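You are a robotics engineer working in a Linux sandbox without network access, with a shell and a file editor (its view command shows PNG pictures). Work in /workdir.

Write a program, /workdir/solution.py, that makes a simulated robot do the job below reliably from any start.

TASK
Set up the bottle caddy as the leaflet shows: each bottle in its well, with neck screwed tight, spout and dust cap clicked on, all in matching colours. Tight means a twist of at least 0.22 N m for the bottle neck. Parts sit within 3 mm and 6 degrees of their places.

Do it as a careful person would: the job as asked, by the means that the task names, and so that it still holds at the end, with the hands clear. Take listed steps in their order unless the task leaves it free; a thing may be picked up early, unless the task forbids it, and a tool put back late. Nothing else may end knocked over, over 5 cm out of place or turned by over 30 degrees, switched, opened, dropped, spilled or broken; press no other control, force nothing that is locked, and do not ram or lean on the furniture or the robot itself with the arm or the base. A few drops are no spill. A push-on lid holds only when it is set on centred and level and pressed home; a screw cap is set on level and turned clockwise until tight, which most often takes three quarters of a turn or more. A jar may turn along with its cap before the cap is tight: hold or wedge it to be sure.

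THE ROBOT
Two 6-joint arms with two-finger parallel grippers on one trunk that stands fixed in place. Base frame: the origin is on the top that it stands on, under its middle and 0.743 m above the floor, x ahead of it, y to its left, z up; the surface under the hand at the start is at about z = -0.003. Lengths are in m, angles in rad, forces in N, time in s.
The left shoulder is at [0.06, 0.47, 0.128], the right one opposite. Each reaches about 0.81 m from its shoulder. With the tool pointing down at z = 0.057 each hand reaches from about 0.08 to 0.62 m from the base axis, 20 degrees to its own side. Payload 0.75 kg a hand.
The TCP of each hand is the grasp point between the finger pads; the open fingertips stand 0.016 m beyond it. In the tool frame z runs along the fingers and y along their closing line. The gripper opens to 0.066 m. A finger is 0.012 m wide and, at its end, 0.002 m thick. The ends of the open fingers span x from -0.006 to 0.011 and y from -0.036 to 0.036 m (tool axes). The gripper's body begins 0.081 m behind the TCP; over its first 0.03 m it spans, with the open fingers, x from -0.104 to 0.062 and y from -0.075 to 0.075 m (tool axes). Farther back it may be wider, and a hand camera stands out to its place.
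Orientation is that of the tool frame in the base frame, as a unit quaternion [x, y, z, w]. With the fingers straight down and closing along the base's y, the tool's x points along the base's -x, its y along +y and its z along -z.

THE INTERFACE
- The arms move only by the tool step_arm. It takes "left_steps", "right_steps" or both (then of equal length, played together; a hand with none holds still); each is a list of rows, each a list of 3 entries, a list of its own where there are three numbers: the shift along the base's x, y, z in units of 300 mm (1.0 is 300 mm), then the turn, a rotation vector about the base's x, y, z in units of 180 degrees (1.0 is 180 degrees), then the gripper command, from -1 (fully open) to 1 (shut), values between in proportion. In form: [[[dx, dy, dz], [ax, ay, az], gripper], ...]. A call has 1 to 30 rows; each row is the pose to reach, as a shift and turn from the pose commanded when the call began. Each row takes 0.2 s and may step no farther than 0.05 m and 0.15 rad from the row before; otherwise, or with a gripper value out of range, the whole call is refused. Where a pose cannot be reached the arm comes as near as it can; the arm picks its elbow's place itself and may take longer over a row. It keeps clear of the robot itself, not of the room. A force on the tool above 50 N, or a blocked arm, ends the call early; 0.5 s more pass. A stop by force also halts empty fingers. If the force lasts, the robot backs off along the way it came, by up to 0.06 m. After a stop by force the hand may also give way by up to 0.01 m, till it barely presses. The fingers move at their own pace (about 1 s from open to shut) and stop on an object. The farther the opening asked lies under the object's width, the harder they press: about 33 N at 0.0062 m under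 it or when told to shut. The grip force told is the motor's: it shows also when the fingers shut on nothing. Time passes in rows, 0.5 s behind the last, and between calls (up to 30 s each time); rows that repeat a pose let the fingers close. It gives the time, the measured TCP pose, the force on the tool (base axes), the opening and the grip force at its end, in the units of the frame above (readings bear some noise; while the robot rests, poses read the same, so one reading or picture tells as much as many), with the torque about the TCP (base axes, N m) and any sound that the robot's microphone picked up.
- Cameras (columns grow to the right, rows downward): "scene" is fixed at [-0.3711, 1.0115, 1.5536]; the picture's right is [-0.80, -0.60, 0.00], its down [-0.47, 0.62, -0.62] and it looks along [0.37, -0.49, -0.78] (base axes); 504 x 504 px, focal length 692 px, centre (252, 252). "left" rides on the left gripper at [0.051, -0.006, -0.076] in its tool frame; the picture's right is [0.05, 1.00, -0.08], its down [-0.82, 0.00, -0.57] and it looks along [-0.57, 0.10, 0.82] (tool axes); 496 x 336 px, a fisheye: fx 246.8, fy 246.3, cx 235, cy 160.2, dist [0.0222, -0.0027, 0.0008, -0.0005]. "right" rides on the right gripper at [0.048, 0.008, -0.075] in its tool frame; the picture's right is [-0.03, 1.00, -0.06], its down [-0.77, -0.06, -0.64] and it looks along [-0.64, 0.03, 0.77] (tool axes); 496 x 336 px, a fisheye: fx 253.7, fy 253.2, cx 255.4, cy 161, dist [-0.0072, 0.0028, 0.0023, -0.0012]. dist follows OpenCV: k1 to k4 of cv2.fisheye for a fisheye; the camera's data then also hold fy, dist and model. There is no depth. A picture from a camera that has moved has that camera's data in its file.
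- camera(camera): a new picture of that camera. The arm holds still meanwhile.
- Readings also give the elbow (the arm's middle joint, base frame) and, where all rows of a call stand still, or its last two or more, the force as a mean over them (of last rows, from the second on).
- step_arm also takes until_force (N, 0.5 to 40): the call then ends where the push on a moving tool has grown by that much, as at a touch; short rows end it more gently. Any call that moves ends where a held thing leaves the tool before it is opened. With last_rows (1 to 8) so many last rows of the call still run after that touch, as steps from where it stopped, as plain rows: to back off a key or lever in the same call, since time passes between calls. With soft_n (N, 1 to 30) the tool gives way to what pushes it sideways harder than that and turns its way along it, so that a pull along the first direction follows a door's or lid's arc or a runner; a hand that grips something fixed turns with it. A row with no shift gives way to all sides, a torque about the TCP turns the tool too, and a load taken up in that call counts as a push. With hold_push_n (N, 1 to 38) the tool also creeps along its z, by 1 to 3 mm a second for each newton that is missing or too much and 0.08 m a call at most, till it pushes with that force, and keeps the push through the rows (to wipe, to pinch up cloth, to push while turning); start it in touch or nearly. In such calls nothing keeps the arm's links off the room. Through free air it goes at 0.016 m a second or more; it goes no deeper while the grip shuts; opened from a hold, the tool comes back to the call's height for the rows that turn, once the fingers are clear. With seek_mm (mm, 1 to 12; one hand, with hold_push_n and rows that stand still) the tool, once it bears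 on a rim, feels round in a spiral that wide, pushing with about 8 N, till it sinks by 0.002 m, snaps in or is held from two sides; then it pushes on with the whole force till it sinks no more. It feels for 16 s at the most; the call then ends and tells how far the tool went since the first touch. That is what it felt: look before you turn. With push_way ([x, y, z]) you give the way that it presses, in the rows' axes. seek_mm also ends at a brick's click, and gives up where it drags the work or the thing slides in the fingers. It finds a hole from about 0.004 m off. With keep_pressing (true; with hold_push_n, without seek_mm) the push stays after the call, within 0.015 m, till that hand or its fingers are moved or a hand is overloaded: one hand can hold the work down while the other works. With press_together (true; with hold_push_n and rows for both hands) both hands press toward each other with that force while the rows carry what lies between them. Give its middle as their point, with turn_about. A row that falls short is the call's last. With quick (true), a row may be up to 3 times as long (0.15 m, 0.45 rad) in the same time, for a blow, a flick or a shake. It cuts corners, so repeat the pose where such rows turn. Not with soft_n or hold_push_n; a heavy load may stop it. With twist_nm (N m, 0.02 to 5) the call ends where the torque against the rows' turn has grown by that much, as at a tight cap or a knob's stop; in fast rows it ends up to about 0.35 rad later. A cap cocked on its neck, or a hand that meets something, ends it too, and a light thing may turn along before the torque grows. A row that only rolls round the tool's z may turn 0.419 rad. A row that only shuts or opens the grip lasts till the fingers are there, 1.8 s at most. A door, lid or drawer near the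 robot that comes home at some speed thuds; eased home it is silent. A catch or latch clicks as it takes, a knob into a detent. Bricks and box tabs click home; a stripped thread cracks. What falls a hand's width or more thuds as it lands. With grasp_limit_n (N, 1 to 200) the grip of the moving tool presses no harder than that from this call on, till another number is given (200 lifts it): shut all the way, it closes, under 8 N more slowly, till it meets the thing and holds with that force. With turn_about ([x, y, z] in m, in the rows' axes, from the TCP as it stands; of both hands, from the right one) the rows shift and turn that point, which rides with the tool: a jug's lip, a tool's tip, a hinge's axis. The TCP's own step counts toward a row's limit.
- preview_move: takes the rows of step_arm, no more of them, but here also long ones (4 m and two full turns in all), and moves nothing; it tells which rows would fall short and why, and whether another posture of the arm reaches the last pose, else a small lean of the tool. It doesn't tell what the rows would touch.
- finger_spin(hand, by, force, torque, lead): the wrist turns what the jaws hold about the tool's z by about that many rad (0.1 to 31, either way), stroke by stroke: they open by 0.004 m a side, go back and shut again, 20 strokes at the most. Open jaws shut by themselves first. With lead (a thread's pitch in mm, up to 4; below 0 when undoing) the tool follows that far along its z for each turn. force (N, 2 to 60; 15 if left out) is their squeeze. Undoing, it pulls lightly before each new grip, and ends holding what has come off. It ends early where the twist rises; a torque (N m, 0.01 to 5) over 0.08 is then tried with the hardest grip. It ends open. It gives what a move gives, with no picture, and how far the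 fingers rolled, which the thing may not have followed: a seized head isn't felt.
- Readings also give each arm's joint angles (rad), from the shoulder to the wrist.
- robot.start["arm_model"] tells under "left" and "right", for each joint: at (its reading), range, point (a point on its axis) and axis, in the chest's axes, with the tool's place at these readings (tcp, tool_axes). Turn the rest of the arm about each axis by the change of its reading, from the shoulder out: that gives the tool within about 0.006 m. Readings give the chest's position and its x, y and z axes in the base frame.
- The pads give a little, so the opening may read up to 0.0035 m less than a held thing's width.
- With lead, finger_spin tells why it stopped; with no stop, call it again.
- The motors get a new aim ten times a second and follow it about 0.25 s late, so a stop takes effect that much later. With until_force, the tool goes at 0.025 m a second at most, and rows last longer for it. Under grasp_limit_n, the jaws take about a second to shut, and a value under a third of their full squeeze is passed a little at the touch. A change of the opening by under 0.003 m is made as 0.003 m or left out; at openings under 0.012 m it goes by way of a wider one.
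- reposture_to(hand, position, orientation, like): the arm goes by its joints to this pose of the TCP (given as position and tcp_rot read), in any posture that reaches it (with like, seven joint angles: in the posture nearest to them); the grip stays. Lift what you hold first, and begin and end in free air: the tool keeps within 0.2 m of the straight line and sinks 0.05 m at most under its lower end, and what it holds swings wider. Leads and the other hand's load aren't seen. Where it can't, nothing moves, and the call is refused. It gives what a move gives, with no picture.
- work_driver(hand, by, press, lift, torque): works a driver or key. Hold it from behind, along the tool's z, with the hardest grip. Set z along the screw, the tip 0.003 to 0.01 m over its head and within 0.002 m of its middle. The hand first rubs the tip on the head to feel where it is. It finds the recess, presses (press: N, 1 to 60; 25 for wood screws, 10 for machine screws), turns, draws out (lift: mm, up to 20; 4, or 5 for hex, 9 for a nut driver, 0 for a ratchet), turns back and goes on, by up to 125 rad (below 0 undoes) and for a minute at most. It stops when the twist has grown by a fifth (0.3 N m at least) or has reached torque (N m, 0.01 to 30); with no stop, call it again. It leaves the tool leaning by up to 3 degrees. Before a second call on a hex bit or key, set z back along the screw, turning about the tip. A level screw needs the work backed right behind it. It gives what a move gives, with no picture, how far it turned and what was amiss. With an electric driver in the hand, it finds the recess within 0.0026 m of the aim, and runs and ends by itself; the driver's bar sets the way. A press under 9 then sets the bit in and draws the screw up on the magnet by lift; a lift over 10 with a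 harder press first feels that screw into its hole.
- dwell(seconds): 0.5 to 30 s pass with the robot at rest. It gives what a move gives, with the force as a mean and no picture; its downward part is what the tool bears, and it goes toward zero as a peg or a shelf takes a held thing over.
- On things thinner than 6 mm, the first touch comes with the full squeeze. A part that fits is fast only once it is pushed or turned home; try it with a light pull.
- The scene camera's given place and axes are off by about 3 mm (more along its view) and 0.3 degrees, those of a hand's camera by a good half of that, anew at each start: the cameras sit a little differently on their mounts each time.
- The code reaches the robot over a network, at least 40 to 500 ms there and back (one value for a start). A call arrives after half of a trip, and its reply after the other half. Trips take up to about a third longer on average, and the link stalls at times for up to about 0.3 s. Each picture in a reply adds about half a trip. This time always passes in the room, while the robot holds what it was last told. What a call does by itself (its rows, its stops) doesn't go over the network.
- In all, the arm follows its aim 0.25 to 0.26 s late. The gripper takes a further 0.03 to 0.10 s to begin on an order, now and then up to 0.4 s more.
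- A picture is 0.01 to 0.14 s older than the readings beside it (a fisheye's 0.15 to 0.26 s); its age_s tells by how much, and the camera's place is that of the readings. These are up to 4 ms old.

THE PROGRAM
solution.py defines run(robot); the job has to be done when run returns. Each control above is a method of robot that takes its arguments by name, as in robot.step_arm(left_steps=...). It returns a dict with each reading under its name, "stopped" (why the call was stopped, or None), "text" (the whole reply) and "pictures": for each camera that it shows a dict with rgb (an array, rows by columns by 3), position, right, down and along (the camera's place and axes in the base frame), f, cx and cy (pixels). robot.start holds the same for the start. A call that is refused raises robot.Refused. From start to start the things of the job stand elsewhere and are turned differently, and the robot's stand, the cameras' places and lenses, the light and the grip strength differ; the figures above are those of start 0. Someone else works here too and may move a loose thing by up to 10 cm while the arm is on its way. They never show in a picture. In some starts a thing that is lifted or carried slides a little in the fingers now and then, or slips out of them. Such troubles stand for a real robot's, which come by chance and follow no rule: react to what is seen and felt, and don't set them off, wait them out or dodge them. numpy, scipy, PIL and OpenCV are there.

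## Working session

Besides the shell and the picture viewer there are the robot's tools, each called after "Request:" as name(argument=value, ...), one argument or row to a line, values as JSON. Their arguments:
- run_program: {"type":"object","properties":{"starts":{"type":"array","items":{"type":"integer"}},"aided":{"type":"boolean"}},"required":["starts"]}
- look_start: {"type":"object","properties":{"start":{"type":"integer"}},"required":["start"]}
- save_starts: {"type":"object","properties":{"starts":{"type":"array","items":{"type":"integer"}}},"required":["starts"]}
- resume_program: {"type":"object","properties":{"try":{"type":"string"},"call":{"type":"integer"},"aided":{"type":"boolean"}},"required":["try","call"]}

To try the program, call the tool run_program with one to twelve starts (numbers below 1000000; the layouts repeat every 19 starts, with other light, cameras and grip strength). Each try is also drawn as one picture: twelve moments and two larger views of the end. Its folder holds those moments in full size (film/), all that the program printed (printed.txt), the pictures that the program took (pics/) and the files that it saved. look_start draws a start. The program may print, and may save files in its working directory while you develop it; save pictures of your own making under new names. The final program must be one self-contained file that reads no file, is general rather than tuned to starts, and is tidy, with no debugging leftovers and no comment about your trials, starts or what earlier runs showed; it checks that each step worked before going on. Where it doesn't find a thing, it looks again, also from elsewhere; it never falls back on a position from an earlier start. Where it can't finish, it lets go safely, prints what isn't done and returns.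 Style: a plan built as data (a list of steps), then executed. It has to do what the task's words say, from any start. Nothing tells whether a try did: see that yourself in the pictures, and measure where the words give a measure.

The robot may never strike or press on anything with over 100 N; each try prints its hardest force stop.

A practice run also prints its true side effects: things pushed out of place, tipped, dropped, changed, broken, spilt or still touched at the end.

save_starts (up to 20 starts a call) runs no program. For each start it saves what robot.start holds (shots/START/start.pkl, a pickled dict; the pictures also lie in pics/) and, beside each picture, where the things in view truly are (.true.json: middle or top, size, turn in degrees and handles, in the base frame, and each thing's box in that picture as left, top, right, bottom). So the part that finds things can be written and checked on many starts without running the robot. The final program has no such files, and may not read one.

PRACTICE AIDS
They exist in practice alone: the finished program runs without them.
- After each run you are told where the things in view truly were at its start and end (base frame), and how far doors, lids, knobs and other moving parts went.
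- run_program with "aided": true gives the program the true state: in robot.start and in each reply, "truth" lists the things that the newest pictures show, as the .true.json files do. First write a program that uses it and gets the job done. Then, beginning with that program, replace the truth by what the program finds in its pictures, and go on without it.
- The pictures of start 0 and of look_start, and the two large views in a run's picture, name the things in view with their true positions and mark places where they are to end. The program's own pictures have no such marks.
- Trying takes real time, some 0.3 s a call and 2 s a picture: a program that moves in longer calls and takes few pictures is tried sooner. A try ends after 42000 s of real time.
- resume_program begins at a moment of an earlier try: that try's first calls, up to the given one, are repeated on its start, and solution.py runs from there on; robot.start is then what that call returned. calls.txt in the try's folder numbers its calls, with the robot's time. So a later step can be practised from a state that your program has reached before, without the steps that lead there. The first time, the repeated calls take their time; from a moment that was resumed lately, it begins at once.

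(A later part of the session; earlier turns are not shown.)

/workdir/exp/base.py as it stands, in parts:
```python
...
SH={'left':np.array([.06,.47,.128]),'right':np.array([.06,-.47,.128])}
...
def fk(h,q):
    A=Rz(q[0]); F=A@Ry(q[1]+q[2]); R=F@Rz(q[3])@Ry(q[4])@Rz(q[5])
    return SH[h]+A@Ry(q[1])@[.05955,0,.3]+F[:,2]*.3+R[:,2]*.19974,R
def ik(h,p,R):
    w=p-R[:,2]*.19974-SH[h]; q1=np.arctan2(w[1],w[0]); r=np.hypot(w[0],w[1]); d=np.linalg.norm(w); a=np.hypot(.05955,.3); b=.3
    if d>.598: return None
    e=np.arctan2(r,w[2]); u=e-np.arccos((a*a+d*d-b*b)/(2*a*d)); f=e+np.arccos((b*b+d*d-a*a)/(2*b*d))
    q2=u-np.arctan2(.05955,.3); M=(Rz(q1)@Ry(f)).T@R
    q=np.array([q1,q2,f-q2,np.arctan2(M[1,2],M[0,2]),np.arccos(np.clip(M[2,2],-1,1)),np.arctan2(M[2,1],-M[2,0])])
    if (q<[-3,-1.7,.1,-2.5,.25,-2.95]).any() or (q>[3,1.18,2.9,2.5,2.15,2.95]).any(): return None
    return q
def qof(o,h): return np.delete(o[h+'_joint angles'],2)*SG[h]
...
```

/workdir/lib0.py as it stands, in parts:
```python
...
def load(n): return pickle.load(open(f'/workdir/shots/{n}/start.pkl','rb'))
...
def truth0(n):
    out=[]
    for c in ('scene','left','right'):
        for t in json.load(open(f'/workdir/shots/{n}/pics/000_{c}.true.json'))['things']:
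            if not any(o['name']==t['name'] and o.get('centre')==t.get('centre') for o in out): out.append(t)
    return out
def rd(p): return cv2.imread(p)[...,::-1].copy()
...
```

View /workdir/v/a.png

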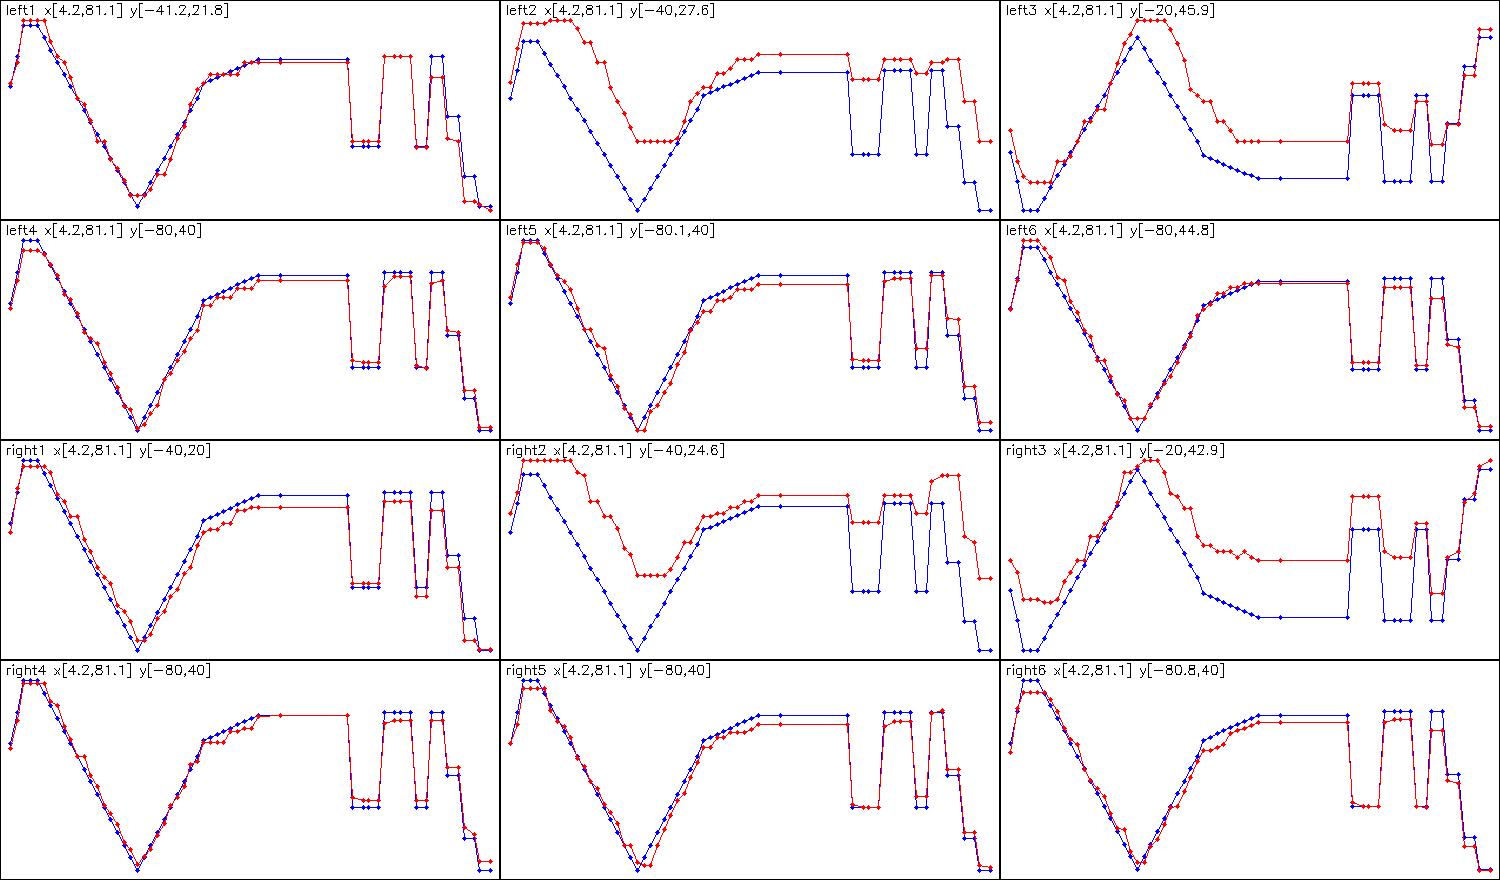

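```bash
cd /workdir; df -h . | tail -1; cat > exp/a5.py <<'E'
import sys; sys.path[:0]=['/workdir','/workdir/exp']
from lib0 import *
from base import *
def jac(h,q):
    p,R=fk(h,q); J=[]
    for j in range(6):
        a,B=fk(h,q+np.eye(6)[j]*1e-6); J.append(np.r_[a-p,Rot.from_matrix(B@R.T).as_rotvec()]*1e6)
    return np.array(J).T
for run,hs in (('005_start3',SH),('004_start3',['left']),('004_start9',['left']),('004_start0',['left'])):
  L=pickle.load(open(f'runs/{run}/log.pkl','rb'))[3:]
  for h in hs:
    A=[];Q=[]
    for nm,kw,o,c,t in L:
        if h+'_steps' in kw:
            q=qof(o,h); A.append((ik(h,*c[h])-q,-jac(h,q).T@np.r_[o[h+'_force'],o[h+'_moment']])); Q.append(ik(h,np.array(o[h+'_position']),Rot.from_quat(o[h+'_tcp_rot']).as_matrix()))
    A=np.array(A); print(run,h,[(np.polyfit(A[:,0,j],A[:,1,j],1).round(2).tolist(),round(np.corrcoef(A[:,0,j],A[:,1,j])[0,1].item(),2)) for j in range(6)])
    if run[:3]=='005': print((np.diff(Q,axis=0)[5:38,:3]*1e3).round(1).T)
for i in range(19):
    s=load(i); r=[]
    for h in SH:
        m=s['arm_model'][h]; P=np.array(m['point']); pc=s['pictures'][h]; R=Rot.from_quat(s[h+'_tcp_rot']).as_matrix()
        r+=[(R.T@(pc['position']-s[h+'_position'])).round(3),(R.T@pc['along']).round(2),pc['f']]
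    print(i,P[1],np.linalg.norm([P[3]-P[1],P[5]-P[3],m['tcp']-P[5]],axis=1),*r,pc['rgb'].shape)
E
python3 exp/a5.py
```

```text
/dev/vda        252G  1.7G   80G   3% /
005_start3 left [([5.62, -0.0], 0.08), ([-34.68, -0.82], -0.73), ([263.65, 2.16], 0.84), ([17.18, 0.0], 0.57), ([-167.52, 0.14], -0.7), ([0.9, 0.0], 0.21)]
[[ -3.8  -6.3  -2.2  -5.8  -7.5  -0.9  -5.2  -7.1  -0.2  -5.2  -4.1  -2.1  -6.6   0.7  -0.6   2.6   5.4  -0.9   6.9   6.7   2.7   6.1   6.4   1.6   3.    1.1   0.   -0.1  -0.9   3.1   0.    0.6
  -26.7]
 [ -1.3   0.9  -0.4  -0.1  -1.8  -5.6  -0.3  -7.2   0.2  -8.1  -5.7  -2.9  -5.6  -6.4  -0.5   0.7   0.2  -1.    0.2   3.4   5.    6.3   2.1   2.3   0.8   5.7   0.    2.1   2.5   0.4   0.    2.1
   -8.7]
 [  2.    5.3   0.5   2.3   3.1   7.3   0.8   3.4   0.4   8.2   9.5   5.6   2.1   7.4   0.9  -1.   -0.8   0.6  -3.3  -7.   -5.4  -9.7  -0.8  -2.1  -1.7  -6.5   0.   -2.8  -2.4  -0.6   0.    0.4
   17.3]]
005_start3 right [([27.68, -0.07], 0.43), ([-36.13, -0.81], -0.78), ([299.98, 3.04], 0.87), ([24.72, 0.01], 0.65), ([-195.46, 0.45], -0.66), ([-0.19, -0.0], -0.05)]
[[ -1.4  -6.9  -1.2  -6.5  -0.4  -5.6  -4.5  -5.2  -2.9  -1.9  -6.8  -1.8  -4.8  -4.8   0.5   1.3   5.9   2.    5.1   1.    6.6   0.6   7.9   2.7   1.1   0.8   2.7  -0.6   3.    0.3   1.7   0.1
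  -23.8]
 [  0.2  -0.5  -0.4  -0.6  -2.2  -2.   -9.6   1.2  -5.2  -1.6  -2.9  -6.3  -2.7  -7.1   0.2  -1.    0.    1.3   1.5   4.3   4.2   0.7   6.7   1.1  -0.2   3.    0.    0.7  -0.6   2.4   0.5   1.6
   -9.9]
 [ -0.6   2.3   5.    4.9   3.5  -0.2   9.7  -2.2   4.    1.9   4.7   9.6   1.8   2.5   1.9   1.5  -0.7  -6.3  -5.5  -1.7  -3.6  -1.2 -10.2  -0.3   0.3  -3.2  -0.1  -0.3   0.4  -0.5  -0.7  -2.5
   22.1]]
004_start3 left [([-0.95, 0.09], -0.02), ([11.55, -0.22], 0.23), ([89.57, -1.14], 0.54), ([-1.91, -0.05], -0.18), ([5.06, -0.14], 0.06), ([-0.3, -0.0], -0.24)]
004_start9 left [([-3.93, 0.03], -0.11), ([9.94, -0.31], 0.3), ([44.54, -1.14], 0.45), ([-0.68, -0.09], -0.07), ([-4.61, -0.33], -0.1), ([-0.46, -0.01], -0.31)]
004_start0 left [([-1.5, -0.01], -0.04), ([18.84, -0.22], 0.37), ([70.83, -0.82], 0.49), ([0.12, -0.1], 0.01), ([-0.11, -0.16], -0.0), ([-0.34, -0.0], -0.24)]
0 [ 0.06 -0.47  0.  ] [0.3059 0.3    0.1997] [ 0.051 -0.006 -0.075] [-0.57  0.09  0.82] 246.8 [ 0.048  0.009 -0.075] [-0.64  0.03  0.77] 253.7 (336, 496, 3)
1 [ 0.06 -0.47  0.  ] [0.3059 0.3    0.1997] [ 0.045 -0.001 -0.072] [-0.59 -0.02  0.81] 229.9 [ 0.05   0.001 -0.074] [-0.52 -0.04  0.85] 217.6 (336, 496, 3)
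2 [ 0.06 -0.47  0.  ] [0.3059 0.3    0.1998] [ 0.045 -0.009 -0.073] [-0.59  0.04  0.8 ] 236.4 [ 0.053  0.007 -0.074] [-0.6  -0.07  0.8 ] 224.4 (336, 496, 3)
3 [ 0.06 -0.47  0.  ] [0.3059 0.3    0.1997] [ 0.043  0.001 -0.068] [-0.55  0.02  0.83] 239.4 [ 0.047  0.001 -0.075] [-0.63 -0.06  0.77] 222.9 (336, 496, 3)
4 [ 0.06 -0.47  0.  ] [0.3059 0.3    0.1997] [ 0.048  0.    -0.071] [-0.56  0.07  0.83] 237.3 [ 0.052  0.009 -0.072] [-0.56  0.02  0.82] 231.5 (336, 496, 3)
5 [ 0.06 -0.47  0.  ] [0.3059 0.3    0.1997] [ 0.046 -0.009 -0.073] [-0.63 -0.02  0.77] 211.1 [ 0.053  0.009 -0.071] [-0.63  0.03  0.78] 238.1 (336, 496, 3)
6 [ 0.06 -0.47  0.  ] [0.3059 0.3    0.1997] [ 0.046 -0.007 -0.073] [-0.56  0.04  0.83] 230.8 [ 0.051  0.006 -0.074] [-0.56 -0.04  0.82] 214.0 (336, 496, 3)
7 [ 0.06 -0.47  0.  ] [0.3059 0.3    0.1997] [ 0.046 -0.003 -0.072] [-0.63  0.02  0.77] 234.7 [ 0.052  0.006 -0.075] [-0.51 -0.    0.86] 221.1 (336, 496, 3)
8 [ 0.06 -0.47  0.  ] [0.3058 0.3    0.1997] [ 0.049 -0.006 -0.072] [-0.52  0.01  0.86] 209.0 [ 0.054  0.009 -0.075] [-0.54  0.03  0.84] 218.8 (336, 496, 3)
9 [ 0.06 -0.47  0.  ] [0.3059 0.3    0.1997] [ 0.051 -0.001 -0.075] [-0.63 -0.02  0.78] 243.0 [ 0.045  0.007 -0.068] [-0.52  0.01  0.85] 240.1 (336, 496, 3)
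10 [ 0.06 -0.47  0.  ] [0.3059 0.3001 0.1997] [ 0.043 -0.004 -0.07 ] [-0.57  0.08  0.82] 237.2 [ 0.048  0.004 -0.073] [-0.56  0.02  0.83] 230.4 (336, 496, 3)
11 [ 0.06 -0.47  0.  ] [0.3059 0.3    0.1997] [ 0.047 -0.004 -0.074] [-0.54  0.    0.84] 219.2 [ 0.047  0.004 -0.074] [-0.59 -0.01  0.81] 221.6 (336, 496, 3)
12 [ 0.06 -0.47  0.  ] [0.3059 0.3001 0.1997] [ 0.045 -0.003 -0.072] [-0.51 -0.03  0.86] 209.9 [ 0.053 -0.001 -0.075] [-0.56 -0.01  0.83] 216.1 (336, 496, 3)
13 [ 0.06 -0.47  0.  ] [0.3059 0.3001 0.1998] [ 0.05  -0.006 -0.071] [-0.61  0.05  0.79] 226.4 [ 0.05   0.006 -0.074] [-0.53 -0.05  0.85] 246.6 (336, 496, 3)
14 [ 0.06 -0.47  0.  ] [0.3059 0.3    0.1998] [ 0.051 -0.004 -0.069] [-0.61  0.04  0.79] 222.7 [ 0.05  -0.    -0.073] [-0.56 -0.1   0.82] 212.1 (336, 496, 3)
15 [ 0.06 -0.47  0.  ] [0.3059 0.3    0.1998] [ 0.053 -0.002 -0.075] [-0.6  -0.02  0.8 ] 239.0 [ 0.045 -0.    -0.071] [-0.62 -0.01  0.78] 226.3 (336, 496, 3)
16 [ 0.06 -0.47  0.  ] [0.3059 0.3    0.1998] [ 0.048 -0.005 -0.073] [-0.57  0.1   0.81] 232.3 [ 0.048  0.007 -0.07 ] [-0.59 -0.09  0.8 ] 222.0 (336, 496, 3)
17 [ 0.06 -0.47  0.  ] [0.3059 0.3    0.1997] [ 0.053 -0.001 -0.073] [-0.58  0.07  0.81] 210.9 [ 0.049  0.009 -0.07 ] [-0.52  0.01  0.85] 212.9 (336, 496, 3)
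18 [ 0.06 -0.47  0.  ] [0.3058 0.3001 0.1997] [ 0.053 -0.002 -0.072] [-0.58  0.06  0.81] 244.5 [ 0.052  0.004 -0.069] [-0.61  0.03  0.79] 222.1 (336, 496, 3)
```

```bash
cd /workdir; mkdir -p src; cat > src/00_head.py <<'E'
"""Sets up the bottle caddy: bottles, necks, spouts, dust caps and the jigger, in the leaflet's order.

The hand cameras first survey the table. Those pictures calibrate the arms and give a model of the
furniture and the parts. Each step of PLAN is then planned in that model, guided by close-up
pictures, and checked before the next one begins.
"""
import itertools
from collections import namedtuple

import cv2
import numpy as np
from scipy.sparse import coo_matrix
from scipy.sparse.csgraph import connected_components
from scipy.spatial import ConvexHull
from scipy.spatial.transform import Rotation

MM, DEG = 1e-3, np.pi / 180
X, Y, Z = np.eye(3)
COLOURS = ("green", "orange", "red", "yellow")


class Setback(Exception):
    """A step did not work out; it may be tried again."""
E
cat > src/10_geom.py <<'E'
# ---------------------------------------------------------------- geometry
# A pose is a 4 x 4 matrix; most functions also take stacks of them.

def length(v):
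    return np.linalg.norm(v, axis=-1)


def unit(v):
    v = np.asarray(v, float)
    return v / (length(v)[..., None] + 1e-12)


def dot(a, b):
    return np.sum(a * b, axis=-1)


def heading(angle):
    return np.stack([np.cos(angle), np.sin(angle), np.zeros(np.shape(angle))], -1)


def pose(rotation, position):
    shape = np.broadcast_shapes(np.shape(rotation)[:-2], np.shape(position)[:-1])
    out = np.zeros(shape + (4, 4))
    out[..., :3, :3], out[..., :3, 3], out[..., 3, 3] = rotation, position, 1
    return out


def shift(vector):
    return pose(np.eye(3), np.asarray(vector, float))


def turn(axis, angle=1.0):
    vector = np.asarray(axis, float) * np.asarray(angle, float)[..., None]
    matrix = Rotation.from_rotvec(vector.reshape(-1, 3)).as_matrix()
    return pose(matrix.reshape(vector.shape + (3,)), np.zeros(3))


def frame(z, y, position):
    """The pose whose z axis is z and whose y axis is as near to y as can be."""
    z, y = np.broadcast_arrays(unit(z), y)
    x = unit(np.cross(y, z))
    return pose(np.stack([x, np.cross(z, x), z], -1), position)


def inverse(a):
    back = np.swapaxes(a[..., :3, :3], -1, -2)
    return pose(back, -(back @ a[..., :3, 3:])[..., 0])


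def carry(a, points):
    """Points given in the frame a, in the frame that a is given in."""
    return points @ np.swapaxes(a[..., :3, :3], -1, -2) + (a[..., None, :3, 3] if np.ndim(points) > 1 else a[..., :3, 3])


def nudged(a, step):
    """The pose a, shifted and turned along its own axes by a 6-vector."""
    return a @ shift(step[..., :3]) @ turn(step[..., 3:])


def gap(a, b):
    """Shift and rotation vector, in base axes, that lead from pose b to pose a."""
    spin = a[..., :3, :3] @ np.swapaxes(b[..., :3, :3], -1, -2)
    return a[..., :3, 3] - b[..., :3, 3], Rotation.from_matrix(spin).as_rotvec()


def between(a, b, count):
    """Poses along the straight way from a to b, both included."""
    move, spin = gap(b, a)
    share = np.linspace(0, 1, count)
    return pose(turn(spin, share)[:, :3, :3] @ a[:3, :3], a[:3, 3] + share[:, None] * move)


def solve(residuals, start, spread, scales, noise):
    """Robust Gauss-Newton. Each unknown has a prior of 0 +- spread; residuals gives one row a measurement."""
    x = np.array(start, float)
    for scale in scales:
        miss = residuals(x)
        weight = 1 / (1 + dot(miss, miss) / scale ** 2)[:, None] / noise
        slope = np.stack([((residuals(x + d) - miss) * weight).ravel() / 1e-6 for d in np.eye(len(x)) * 1e-6], 1)
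        normal = slope.T @ slope + np.diag(1 / np.square(spread))
        x -= np.linalg.solve(normal, slope.T @ (miss * weight).ravel() + x / np.square(spread))
    return x
E
cat > src/20_arm.py <<'E'
# ---------------------------------------------------------------- arms

UPPER_ARM, FOREARM, HAND = np.array([0.05955, 0.0, 0.3]), 0.3, 0.19974
FULL_OPENING = 0.066
JOINT_PLAY = np.array([3.0, 8.0, 7.0, 5.0, 6.0, 5.0]) * 1e-3  # how far friction lets a joint trail its aim
JOINT_LOW = np.array([-2.6, -1.7, 0.38, -2.95, 0.2, -2.98])
JOINT_HIGH = np.array([2.6, 1.19, 3.0, 2.95, 2.16, 2.98])


class Link:
    """The connection to the robot, with its newest readings."""

    def __init__(self, robot):
        self.robot, self.reading = robot, robot.start

    def __call__(self, control, **arguments):
        try:
            reply = getattr(self.robot, control)(**arguments)
        except self.robot.Refused as refusal:
            raise Setback(f"{control} was refused: {refusal}") from refusal
        if "left_position" in reply:
            self.reading = reply
        return reply


class Arm:
    """One arm. Joint angles and poses are the true ones: the readings plus the calibrated offsets."""

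    def __init__(self, link, side):
        self.link, self.side, self.sign = link, side, 1 if side == "left" else -1
        self.shoulder = np.add(link.reading["chest position"], link.reading["arm_model"][side]["point"][1]).round(3)
        self.offset = np.zeros(6)
        self.aim = self.read_joints()  # what the motors were last told
        self.sag = np.zeros(6)  # aim less reading, in the middle of the play
        self.sense = np.zeros(6)  # the way that each joint last went
        self.opening = FULL_OPENING
        self.told_mount = inverse(self.read_pose()) @ camera_pose(link.reading["pictures"][side])
        self.mount = self.told_mount

    def read(self, name):
        return np.array(self.link.reading[f"{self.side}_{name}"])

    def read_pose(self):
        return pose(Rotation.from_quat(self.read("tcp_rot")).as_matrix(), self.read("position"))

    def read_joints(self):
        told = np.delete(self.read("joint angles"), 2) * [-self.sign, 1, 1, -self.sign, 1, -self.sign]
        solved = self.joints_for(self.read_pose())
        return (told + solved) / 2 if np.abs(told - solved).max() < 0.02 else told

    @property
    def joints(self):
        return self.read_joints() + self.offset

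    @property
    def pose(self):
        return self.tool(self.joints)

    @property
    def width(self):
        return float(self.read("gripper_width"))

    def links(self, q):
        """Poses of the upper arm, forearm, wrist and tool."""
        upper = shift(self.shoulder) @ turn(Z, q[..., 0]) @ turn(Y, q[..., 1])
        fore = upper @ shift(UPPER_ARM) @ turn(Y, q[..., 2])
        wrist = fore @ shift(Z * FOREARM) @ turn(Z, q[..., 3]) @ turn(Y, q[..., 4])
        return upper, fore, wrist, wrist @ turn(Z, q[..., 5]) @ shift(Z * HAND)

    def tool(self, q):
        return self.links(q)[3]

    def joints_for(self, tool):
        """Elbow-up joint angles; out of reach the elbow is straight, which lies beyond its limit."""
        wrist = tool[..., :3, 3] - HAND * tool[..., :3, 2] - self.shoulder
        span, upper = length(wrist), length(UPPER_ARM)
        waist = np.arctan2(wrist[..., 1], wrist[..., 0])
        slope = np.arctan2(length(wrist[..., :2]), wrist[..., 2])
        rise = np.arccos(np.clip((upper ** 2 + span ** 2 - FOREARM ** 2) / (2 * upper * span), -1, 1))
        fore = slope + np.arccos(np.clip((FOREARM ** 2 + span ** 2 - upper ** 2) / (2 * FOREARM * span), -1, 1))
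        lean = slope - rise - np.arctan2(UPPER_ARM[0], UPPER_ARM[2])
        m = turn(Y, -fore) @ turn(Z, -waist) @ tool
        return np.stack([waist, lean, fore - lean, np.arctan2(m[..., 1, 2], m[..., 0, 2]),
                         np.arccos(np.clip(m[..., 2, 2], -1, 1)), np.arctan2(m[..., 2, 1], -m[..., 2, 0])], -1)

    def jacobian(self, q):
        return np.hstack(gap(self.tool(q + np.eye(6) * 1e-6), self.tool(q))).T / 1e-6

    def send(self, aims, **options):
        """Runs the motors through these aims, one row each."""
        for first in range(0, len(aims), 22):
            batch = np.array(aims[first:first + 22])
            moves, spins = gap(self.tool(batch), self.tool(self.aim))
            grip = float(np.clip(1 - 2 * self.opening / FULL_OPENING, -1, 1))
            rows = [[(m / 0.3).tolist(), (s / np.pi).tolist(), grip] for m, s in zip(moves, spins)]
            reply = self.link("step_arm", **{f"{self.side}_steps": rows}, **options)
            self.aim = batch[-1]
            if reply["stopped"]:
                self.aim, self.sense = self.read_joints(), np.zeros(6)
                raise Setback(f"the {self.side} arm stopped: {reply['stopped']}")
        return reply

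    def glide(self, path, pace=1.0, **options):
        """Follows a path of joint angles, easing in and out, with each aim ahead by the joint's play."""
        path = np.vstack([self.joints, path])
        path = np.vstack([np.linspace(a, b, 2 + int(np.abs(b - a).max() / 0.05))[:-1]
                          for a, b in zip(path, path[1:])] + [path[-1]])
        tools = self.tool(path)
        moves, spins = gap(tools[1:], tools[:-1])
        rows = np.max([length(moves) / 0.036, length(spins) / 0.115, np.abs(np.diff(path, axis=0)).max(1) / 0.2], 0)
        way = np.append(0, np.cumsum(rows + 1e-9))
        for count in itertools.count(2):
            k = np.arange(count)
            speed = np.minimum(pace, np.minimum(0.35 * (k + 1), 0.04 * 2.2 ** np.minimum(k[::-1], 9)))
            if speed.sum() >= way[-1]:
                break
        marks = np.append(0, np.cumsum(speed)) / speed.sum() * way[-1]
        stops = np.stack([np.interp(marks, way, column) for column in path.T], 1)
        aims, lead = [], np.clip(self.aim - self.read_joints() - self.sag, -JOINT_PLAY, JOINT_PLAY)
        excess = self.aim - self.read_joints() - self.sag - lead
        for k, (before, after) in enumerate(zip(stops, stops[1:])):
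            lead = np.clip(lead + 8 * (after - before), -JOINT_PLAY, JOINT_PLAY)
            aims.append(after - self.offset + self.sag + lead + excess * max(0, 1 - (k + 1) / min(count, 4)))
        reply = self.send(aims, **options)
        moved = (np.abs(lead) == JOINT_PLAY) | (np.abs(self.joints - path[-1]) > 0.003)
        self.sag += 0.85 * moved * np.clip(path[-1] - self.joints, -0.04, 0.04) * options.get("learn", 1)
        return reply

    def line(self, goal, pace=1.0, **options):
        """Takes the tool straight to a pose."""
        path = self.joints_for(between(self.pose, goal, 9))[1:]
        return self.glide(path, pace, **options)

    def settle(self, goal, within=0.8 * MM):
        """Works off what friction and sag have left between the tool and a nearby pose."""
        for _ in range(5):
            move, spin = gap(goal, self.pose)
            if length(move) < within and length(spin) < 0.8 * DEG:
                break
            self.glide(self.joints_for(goal), 0.2)

    def grip(self, opening, **options):
        self.opening = opening
        return self.send([self.aim] * 2, **options)
E
cat > src/30_view.py <<'E'
# ---------------------------------------------------------------- pictures

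def camera_pose(picture):
    axes = np.column_stack([picture["right"], picture["down"], picture["along"]])
    return pose(Rotation.from_matrix(axes).as_matrix(), picture["position"])


class View:
    """A hand camera's picture, with the arm's state when it was taken."""

    def __init__(self, arm, picture):
        self.arm, self.rgb, self.width = arm, picture["rgb"], arm.width
        self.focal = np.array([picture["f"], picture["fy"]])
        self.centre = np.array([picture["cx"], picture["cy"]]) - 0.5
        self.lens = np.append(np.array(picture["dist"])[::-1], 1)
        self.reading = arm.joints_for(camera_pose(picture) @ inverse(arm.told_mount))
        self.place()

    def place(self):
        self.tool = self.arm.tool(self.reading + self.arm.offset)
        self.pose = self.tool @ self.arm.mount

    @property
    def eye(self):
        return self.pose[:3, 3]

    def pixels(self, local):
        """Where points given in the camera's frame show."""
        radius = length(local[..., :2]) + 1e-12
        angle = np.arctan2(radius, local[..., 2])
        bent = angle * np.polyval(self.lens, np.minimum(angle, 1.3) ** 2)
        return local[..., :2] * (bent / radius)[..., None] * self.focal + self.centre

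    def project(self, points):
        return self.pixels((points - self.eye) @ self.pose[:3, :3])

    def bearings(self, pixels):
        """Unit rays through pixels, in the camera's frame."""
        flat = (pixels - self.centre) / self.focal
        angle = bent = length(flat) + 1e-12
        for _ in range(4):
            angle = bent / np.polyval(self.lens, np.minimum(angle, 1.3) ** 2)
        return np.concatenate([flat * (np.sin(angle) / bent)[..., None], np.cos(angle)[..., None]], -1)

    def rays(self, pixels):
        return self.bearings(pixels) @ self.pose[:3, :3].T

    def in_field(self, pixels, margin=2):
        inside = ((pixels > margin) & (pixels < np.array(self.rgb.shape[1::-1]) - 1 - margin)).all(-1)
        return inside & (length((pixels - self.centre) / self.focal) < 1.04)

    def clear_mask(self):
        rows, columns = np.indices(self.rgb.shape[:2])
        dark = cv2.GaussianBlur(self.rgb, (0, 0), 2).astype(float)
        dark = (dark.max(2) < 130) & (dark.max(2) - dark.min(2) < 22)
        dark = cv2.dilate(cv2.erode(dark.astype(np.uint8), np.ones((7, 7))), np.ones((19, 19)))
        return self.in_field(np.dstack([columns, rows])) & (dark == 0)
E
cat > src/40_calib.py <<'E'
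# ---------------------------------------------------------------- calibration

def match_features(views):
    """Picture number and bearing of every feature, and the pairs of features that look alike."""
    sift = cv2.SIFT_create(nfeatures=900, contrastThreshold=0.012, enable_precise_upscale=True)
    bearings, looks = [], []
    for view in views:
        keys, look = sift.detectAndCompute(cv2.cvtColor(view.rgb, cv2.COLOR_RGB2GRAY), view.clear_mask().astype(np.uint8))
        look = np.zeros((0, 128), np.float32) if look is None else look
        bearings.append(view.bearings(np.array([key.pt for key in keys]).reshape(-1, 2)))
        looks.append(np.sqrt(look / (look.sum(1, keepdims=True) + 1e-9)))
    first = np.cumsum([0] + [len(look) for look in looks])
    pairs = []
    for i, j in itertools.combinations([k for k, look in enumerate(looks) if len(look) > 1], 2):
        unlike = 1 - looks[i] @ looks[j].T
        best, nearest = unlike.argmin(1), np.partition(unlike, 1, axis=1)
        good = np.flatnonzero((nearest[:, 0] < 0.6 * nearest[:, 1]) & (unlike.argmin(0)[best] == np.arange(len(best))))
        pairs.append(np.column_stack([good + first[i], best[good] + first[j]]))
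    return np.repeat(np.arange(len(views)), np.diff(first)), np.vstack(bearings), np.vstack(pairs)


def intersect(eyes, rays, track):
    """The point nearest to the rays of each track, and by what angle each ray misses its point."""
    across = np.eye(3) - rays[:, :, None] * rays[:, None, :]
    gather = coo_matrix((np.ones(len(track)), (track, np.arange(len(track))))).tocsr()
    normal = (gather @ across.reshape(-1, 9)).reshape(-1, 3, 3) + 1e-9 * np.eye(3)
    points = np.linalg.solve(normal, (gather @ dot(across, eyes[:, None]))[..., None])[..., 0]
    return points, unit(points[track] - eyes) - rays


def calibrate(arms, views):
    """Finds the joint offsets and camera mounts under which the pictures agree. Returns the points seen."""
    source, bearings, pairs = match_features(views)
    owner = np.array([arms.index(view.arm) for view in views])
    readings = np.array([view.reading for view in views])
    spread = np.tile(np.r_[np.array([0.7, 0.7, 0.7, 4, 3, 3]) * DEG, [2.5 * MM] * 3, [0.3 * DEG] * 3], 2)

    def sights(x, features):
        cameras = np.empty((len(views), 4, 4))
        for k, (arm, own) in enumerate(zip(arms, x.reshape(2, 12))):
            cameras[owner == k] = arm.tool(readings[owner == k] + own[:6]) @ nudged(arm.told_mount, own[6:])
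        cameras = cameras[source[features]]
        return cameras[:, :3, 3], dot(cameras[:, :3, :3], bearings[features, None])

    def skew_miss(x):
        (eye_a, ray_a), (eye_b, ray_b) = sights(x, pairs[:, 0]), sights(x, pairs[:, 1])
        base = unit(eye_b - eye_a)
        side_a, side_b = np.cross(base, ray_a), np.cross(base, ray_b)
        return (dot(side_a, ray_b) / np.sqrt(dot(side_a, side_a) + dot(side_b, side_b) + 1e-9))[:, None]

    def agreeing(x, limit):
        points, miss = intersect(*sights(x, pairs.ravel()), np.arange(pairs.size) // 2)
        return pairs[(length(miss).reshape(-1, 2).max(1) < limit) & (length(points) < 2)]

    x = np.zeros(24)
    pairs = agreeing(x, 8 * DEG)
    x = solve(skew_miss, x, spread, np.geomspace(0.08, 0.003, 12), 0.004)
    pairs = agreeing(x, 0.006)
    label = connected_components(coo_matrix((np.ones(len(pairs)), pairs.T), (len(source),) * 2), directed=False)[1]
    features = np.unique(pairs)
    for limit in (0.03, 0.008, 0.005):
        track = np.unique(label[features], return_inverse=True)[1]
        features = features[length(intersect(*sights(x, features), track)[1]) < limit]
        features = features[np.bincount(label[features])[label[features]] > 1]
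        if len(features) < 300:
            raise Setback("the pictures show too little to calibrate the arms")
        track = np.unique(label[features], return_inverse=True)[1]
        x = solve(lambda x: intersect(*sights(x, features), track)[1], x, spread, [0.003] * 2, 0.003)
    for arm, own in zip(arms, x.reshape(2, 12)):
        arm.offset, arm.mount = own[:6], nudged(arm.told_mount, own[6:])
    for view in views:
        view.place()
    points, miss = intersect(*sights(x, features), track)
    note("calib", len(pairs), (owner[source[pairs[:, 0]]] != owner[source[pairs[:, 1]]]).sum(), len(features), np.median(length(miss)) * 230, "\n", (x.reshape(2, 12) / np.r_[[DEG] * 6, [MM] * 3, [DEG] * 3]).round(2))
    return points[np.bincount(track) > 2]
E
cat > dev_tail.py <<'E'


# ---- development only
import pickle, time, traceback
np.set_printoptions(precision=4, suppress=True, linewidth=200)
LOG, NOTES = [], []
def note(*a):
    NOTES.append(f"[{len(LOG)}] " + " ".join(f"{x:.4g}" if isinstance(x, float) else str(x) for x in a))
    if ECHO: print(NOTES[-1])
ECHO = False
def extra(o):
    return [l for l in o["text"].split("\n") if not l.startswith(("left_", "right_", "chest", "clock", "taken")) and "allow a turn" not in l]
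class Recorder:
    def __init__(s, robot):
        s.robot, s.start, s.Refused = robot, robot.start, robot.Refused
    def __getattr__(s, name):
        def call(**kw):
            try: o = getattr(s.robot, name)(**kw)
            except s.Refused as e:
                LOG.append((name, kw, str(e), time.time())); raise
            LOG.append((name, kw, {**o, "pictures": {c: {k: v for k, v in p.items() if k != "rgb"} for c, p in o["pictures"].items()}}, time.time()))
            e = [l for l in extra(o) if "so far" not in l]
            if e: note("   robot:", name, e)
            return o
        return call
_run = globals().get("experiment") or run
def run(robot):
    t = time.time(); c = time.process_time()
    try: _run(Recorder(robot))
    except Exception:
        note(traceback.format_exc()); print(traceback.format_exc()[-600:])
    finally:
        note("real", time.time() - t, "cpu", time.process_time() - c)
        pickle.dump((robot.start, LOG), open("log.pkl", "wb")); open("notes.txt", "w").write("\n".join(NOTES) + "\n")
E
cat > build.py <<'E'
"""build.py [experiment.py] -> development solution.py ; build.py final -> clean solution.py"""
import sys, glob, re
def source(): return "\n\n".join(open(f).read() for f in sorted(glob.glob('/workdir/src/*.py')))
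def dev(exp=None): 
    s=source()
    if 'def run(' not in s: s+="\ndef run(robot): pass\n"
    return s+("\n\n"+open(exp).read() if exp else "")+open('/workdir/dev_tail.py').read()
if __name__=='__main__':
    if sys.argv[1:]==['final']: s="".join(l for l in source().splitlines(True) if not re.match(r'\s*note\(',l))
    else: s=dev(*sys.argv[1:])
    compile(s,'solution.py','exec'); open('/workdir/solution.py','w').write(s); print(len(s.splitlines()),'lines')
E
cat > dv.py <<'E'
import sys, importlib
sys.path.insert(0,'/workdir')
import build, os
open(f'/tmp/S{os.getpid()}.py','w').write(build.dev(os.environ.get('EXP')))
sys.path.insert(0,'/tmp'); S=importlib.import_module(f'S{os.getpid()}'); S.ECHO=True
sys.modules['S']=S
for _v in list(vars(S).values()):
    if isinstance(_v,type) and _v.__module__==S.__name__: _v.__module__='S'
from lib0 import load, save, truth0, rd, grid, plot, pickle, json
globals().update({k:v for k,v in vars(S).items() if not k.startswith('__')})
def readlog(run):
    start,L=pickle.load(open(f'/workdir/runs/{run}/log.pkl','rb')); return start,L
class Done(BaseException): pass
class Replay:
    class Refused(Exception): pass
    def __init__(s,run,upto=10**9): s.run=run; s.start,s.L=readlog(run); s.i=0; s.upto=upto
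    def __getattr__(s,name):
        if name.startswith('__'): raise AttributeError(name)
        def call(**kw):
            if s.i>=min(len(s.L),s.upto): raise Done()
            n,k,o,t=s.L[s.i]; s.i+=1; S.LOG.append(s.L[s.i-1])
            if n!=name or set(k)!=set(kw) or k.get('camera')!=kw.get('camera'): print('DIVERGED',s.i,n,name); raise Done()
            if isinstance(o,str): raise s.Refused(o)
            return {**o,'pictures':{c:{**p,'rgb':rd(f'/workdir/runs/{s.run}/pics/{s.i:03d}_{c}.png')} for c,p in o['pictures'].items()}}
        return call
E
cat > exp/a6.py <<'E'
import sys; sys.path[:0]=['/workdir']
from dv import *
import types,time
for n in (3,9,0):
    L=pickle.load(open(f'runs/004_start{n}/log.pkl','rb'))
    link=Link(types.SimpleNamespace(start=L[0][2])); arms=[Arm(link,'left'),Arm(link,'right')]; V=[]
    for nm,kw,o,c,t in L:
        if 'left_position' in o: link.reading=o
        if nm=='camera' and kw['camera']!='scene' and 'leant' not in link.reading['text']: V.append(View(arms[kw['camera']=='right'],o['pictures'][kw['camera']]))
    for k in range(3):
        t=time.time(); P=calibrate(arms,V[k::3]); z0=truth0(n)[0]['foot_top_z'][0]; T=P[np.abs(P[:,2]-z0)<.005]
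        print(round(time.time()-t,1),len(P),len(T),z0,np.percentile(T[:,2],[25,50,75]),np.linalg.lstsq(np.c_[T[:,:2],T[:,0]*0+1],T[:,2],rcond=None)[0])
E
python3 exp/a6.py
```

```text
[0] calib 5886 1410 3624 0.2273 
 [[-1.31  0.4  -0.6   3.47  2.08  0.17  1.98 -0.45 -0.84 -0.22  0.05  0.03]
 [ 0.46 -0.25  0.08 -1.26  1.82 -1.66 -0.    1.12  0.19  0.01  0.11  0.07]]
2.3 513 7 -0.009 [-0.0096 -0.0092 -0.0057] [-0.0093 -0.0138 -0.0064]
[0] calib 4046 1282 2992 0.2506 
 [[-1.2   0.46 -0.59  3.54  2.03  0.12  1.77 -0.03 -2.58 -0.19  0.03  0.01]
 [ 0.3  -0.13 -0.04 -1.31  1.78 -1.76  0.22  1.32 -0.38  0.03  0.03 -0.  ]]
2.1 394 9 -0.009 [-0.0109 -0.0101 -0.008 ] [ 0.0149  0.0073 -0.0155]
[0] calib 3085 836 2674 0.2759 
 [[-1.18  0.32 -0.5   3.5   2.07  0.28  2.41  0.15 -1.52 -0.17  0.03  0.  ]
 [ 0.5  -0.03 -0.19 -1.26  1.82 -1.52  0.25  1.17 -0.68 -0.01  0.07  0.03]]
1.9 321 9 -0.009 [-0.009  -0.0052 -0.005 ] [ 0.0189  0.011  -0.0132]
[0] calib 4521 299 3804 0.2559 
 [[ 0.78  0.46  0.56 -0.12 -1.51 -0.46  2.63  0.05 -0.09  0.14 -0.07 -0.11]
 [-2.2  -0.13 -0.01  6.56 -1.35  0.01  0.    2.4  -1.85 -0.03 -0.02 -0.01]]
2.1 556 26 -0.009 [-0.0113 -0.0086 -0.0059] [ 0.0079  0.002  -0.0112]
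[0] calib 3066 246 2841 0.3131 
 [[ 0.57  0.35  0.75 -0.11 -1.62 -0.42  2.32  0.54 -0.69  0.18 -0.04 -0.08]
 [-2.07  0.34 -0.07  6.58 -1.39 -0.27  0.4   3.26 -4.45 -0.07 -0.07 -0.05]]
1.9 377 31 -0.009 [-0.0116 -0.0089 -0.0061] [ 0.002  -0.0023 -0.0098]
[0] calib 2853 305 2846 0.2491 
 [[ 0.58  0.48  0.6  -0.1  -1.52 -0.32  2.18  0.27 -0.72  0.11 -0.04 -0.07]
 [-2.09  0.25 -0.03  6.6  -1.5   0.07  0.38  2.24 -2.07  0.01 -0.05 -0.03]]
1.9 374 31 -0.009 [-0.0091 -0.007  -0.0056] [ 0.0001 -0.0029 -0.0086]
[0] calib 2695 103 2431 0.2928 
 [[-1.63  0.19 -0.52  2.84 -0.37 -0.74  3.24 -0.2  -5.37 -0.05 -0.02 -0.08]
 [-1.65 -0.39  0.17  4.27  1.36 -1.88  1.44  1.53 -4.51  0.06 -0.15 -0.16]]
1.7 331 15 -0.003 [-0.0036 -0.0008  0.0005] [ 0.0037 -0.0091 -0.0033]
[0] calib 1755 75 1879 0.2349 
 [[-1.43 -0.13 -0.22  2.83 -0.45 -0.8   2.64  0.45 -5.95  0.01  0.07  0.  ]
 [-1.88  0.31  0.14  4.06  1.16 -2.29  0.24  1.75 -3.5   0.07  0.02 -0.01]]
1.6 271 17 -0.003 [-0.0047 -0.0023 -0.0004] [-0.0005 -0.0036 -0.002 ]
[0] calib 1876 148 2017 0.2936 
 [[-1.31  0.24 -0.32  2.88 -0.54 -0.71  2.97  0.05 -5.92  0.    0.07 -0.  ]
 [-1.83  0.36 -0.45  4.18  1.46 -2.36 -0.84  1.6  -3.41  0.07  0.11  0.08]]
1.6 239 11 -0.003 [-0.0043 -0.0015  0.0003] [ 0.0121  0.0035 -0.0053]
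```

```bash
cd /workdir; cat > exp/common.py <<'E'
def hand(p, yaw=0, tilt=0, way=0):
    "tool down, turned by yaw, fingers tilted toward azimuth way"
    return shift(p) @ turn(heading((way - 90) * DEG), tilt * DEG) @ turn(Z, yaw * DEG) @ turn(Y, np.pi)
def snap(arm):
    return View(arm, arm.link("camera", camera=arm.side)["pictures"][arm.side])
def goto(arm, T):
    q = arm.joints_for(T)
    if (q < JOINT_LOW).any() or (q > JOINT_HIGH).any(): note("UNREACHABLE", T[:3,3], q); return False
    arm.glide(q); e = gap(arm.pose, T); note("goto", arm.side, T[:3,3], (e[0] / MM).round(1), (e[1] / DEG).round(1), (arm.sag*1e3).round(0)); return True
def home(arm): goto(arm, hand([.33, .38 * arm.sign, .27]))
SV = [(.42,.40,.25,0,10,180),(.40,.30,.27,-50,15,0),(.33,.38,.24,-100,25,150),(.34,.2,.24,-70,25,-20),(.30,.08,.23,0,20,0),(.33,.05,.22,-60,0,0),(.26,.10,.22,-150,20,180),(.17,.17,.22,-110,20,170),(.22,.25,.2,20,25,170),(.3,.3,.26,70,20,90)]
def begin(robot):
    link = Link(robot); arms = [Arm(link, "left"), Arm(link, "right")]; V = []
    for a in arms:
        T = a.pose.copy(); T[2, 3] = .26; a.line(T); home(a)
    for a in arms:
        for x,y,z,yaw,tilt,way in SV:
            if goto(a, hand([x, y * a.sign, z], yaw * a.sign, tilt, way * a.sign)): V.append(snap(a))
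        home(a)
    P = calibrate(arms, V)
    return link, arms, V, P
E
cat > exp/e4b.py <<'E'
def experiment(robot):
    link, (L, R), V, P = begin(robot)
    for w in (.045, .02, 0, .066):
        for a in (L, R): a.grip(w); note("width", a.width); snap(a)
    # the left gripper seen by the right camera
    goto(R, hand([.28, -.10, .27], 90, 50, 90))
    for yaw in (0, -45, -90, -135, -180):
        goto(L, hand([.28, .06, .22], yaw)); snap(R)
    home(L); home(R)
    for a, p in ((L, [.255, .329, 0]), (R, [.257, -.345, .004]), (R, [.175, -.307, .03]), (L, [.33, .275, .08]), (L, [.405, .168, .1]), (L, [.28, .12, .09]), (R, [.26, -.17, .05]), (R, [.26, -.07, .06])):
        goto(a, hand(np.array(p) + [.03, 0, .17], -30 * a.sign))
        for yaw, tilt in ((0, 15), (-60, 25), (-120, 10), (-30, -20)):
            T = hand(p, yaw * a.sign, tilt, yaw * a.sign) @ shift(-Z * (.095 if p[2] == 0 else .06))
            q = a.joints_for(T)
            if a is R and np.sin(q[0]) * np.sin(-q[1]) > .25: continue
            if goto(a, T): snap(a)
        a.line(hand(np.array(p) + [.03, 0, .17], -30 * a.sign)); home(a)
    def show(a, b, p, yaw, o):
        T = hand(p, yaw); goto(a, shift(Z * .17) @ T); a.grip(o); a.line(shift(Z * .03) @ T); a.settle(shift(Z * .03) @ T); snap(a); a.line(T, .3); a.settle(T); note("at", gap(a.pose, T)); snap(a)
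        a.grip(0); note("held", a.width, a.read("grasp_force")); a.line(shift(Z * .17) @ T); snap(a); home(a)
        goto(b, hand([.28, .02 * b.sign, .27], -90 * b.sign, 50, -90 * b.sign))
        for y, t in ((0, 0), (-90, 0), (90, 0), (-90, 70)):
            if goto(a, hand([.28, .05 * a.sign, .27], y * a.sign, t, -90 * a.sign)): snap(b)
        home(b); home(a); goto(a, shift(Z * .17) @ T); a.line(T); a.grip(o); a.line(shift(Z * .17) @ T); a.grip(.066); home(a)
    show(L, R, [.255, .329, .010], 17, .04)
    show(R, L, [.461, -.314, .034], 0, .05)
E
cat exp/common.py exp/e4b.py > exp/e4.py; python3 build.py exp/e4.py; EXP=exp/e4.py python3 -c "
from dv import *
import types
link=Link(types.SimpleNamespace(start=load(3))); a=Arm(link,'right')
for x,y,z,yaw,tilt,way in SV:
    q=a.joints_for(hand([x, y * a.sign, z], yaw * a.sign, tilt, way * a.sign)); print(q, np.sin(q[0])*np.sin(-q[1]))
"
```

```text
474 lines
[0.1755 0.1454 1.3235 0.0315 1.8444 0.1814] -0.025308389426906386
[ 0.5328 -0.0769  1.5434 -0.1328  1.4494 -0.3387] 0.039026170358975425
[ 0.3678  0.0274  1.5609 -0.0717  1.9841 -1.392 ] -0.0098429246321194
[ 0.8767 -0.1503  1.7628 -0.2346  1.1564 -0.2908] 0.11505829654017236
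[ 1.1561  0.2298  1.3038 -0.3201  1.4678  1.1668] -0.20849162291510512
[ 0.9995  0.5462  0.8017  0.      1.7937 -0.0477] -0.43695842311505323
[ 0.9434  0.3452  1.167   0.2904  1.8291 -1.6283] -0.2739641399269785
[ 1.0539 -0.0004  1.6391  0.2699  1.7253 -0.8541] 0.00038376365169920303
[ 0.7677 -0.0579  1.7959  0.2432  1.7668  1.1203] 0.04020106057937023
[ 0.7819 -0.0692  1.5857 -0.2565  1.8668  1.9583] 0.048718432869357425
```

Request:
run_program(
  starts=[3],
  aided=true,
)

```text
start 3: the program ran to its end; ended at 469 s after 237 calls; force stops 0; side effects: none; picture: runs/006_start3/film.png
truly, at the start (base frame, m): lime bottle middle [0.419, -0.154, 0.046], turned -87.0 degrees; orange bottle middle [0.369, 0.056, 0.046], turned 171.0 degrees; hibiscus bottle middle [0.558, 0.251, 0.046], turned 107.0 degrees; agave bottle middle [0.405, 0.168, 0.046], turned 0.0 degrees; copper jigger middle [0.33, 0.275, 0.036], turned -166.0 degrees; bottle neck middle [0.461, -0.314, 0.015], turned 109.0 degrees; pour spout middle [0.222, -0.521, 0.004], turned -54.0 degrees; dust cap middle [0.084, 0.153, 0.013], turned 72.0 degrees; bottle neck middle [0.247, -0.432, 0.015], turned -91.0 degrees; pour spout middle [0.257, -0.345, 0.004], turned -69.0 degrees; dust cap middle [0.255, 0.329, -0.001], turned 107.0 degrees; bottle neck middle [0.175, -0.307, 0.015], turned 60.0 degrees; pour spout middle [0.334, -0.474, 0.018], turned 148.0 degrees; dust cap middle [0.209, 0.354, -0.001], turned 170.0 degrees; bottle neck middle [0.022, -0.26, 0.015], turned 126.0 degrees; pour spout middle [0.404, -0.065, 0.004], turned -131.0 degrees
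truly, at the end (base frame, m): lime bottle middle [0.419, -0.154, 0.046], turned -87.0 degrees; orange bottle middle [0.369, 0.056, 0.046], turned 171.0 degrees; hibiscus bottle middle [0.558, 0.251, 0.046], turned 107.0 degrees; agave bottle middle [0.405, 0.168, 0.046], turned 0.0 degrees; copper jigger middle [0.33, 0.275, 0.036], turned -166.0 degrees; bottle neck middle [0.454, -0.313, 0.015], turned 105.0 degrees; pour spout middle [0.222, -0.521, 0.004], turned -54.0 degrees; dust cap middle [0.084, 0.153, 0.013], turned 72.0 degrees; bottle neck middle [0.247, -0.432, 0.015], turned -91.0 degrees; pour spout middle [0.257, -0.345, 0.004], turned -69.0 degrees; dust cap middle [0.258, 0.33, -0.001], turned 109.0 degrees; bottle neck middle [0.175, -0.307, 0.015], turned 60.0 degrees; pour spout middle [0.334, -0.474, 0.018], turned 148.0 degrees; dust cap middle [0.209, 0.354, -0.001], turned 170.0 degrees; bottle neck middle [0.022, -0.26, 0.015], turned 126.0 degrees; pour spout middle [0.404, -0.065, 0.004], turned -131.0 degrees
```

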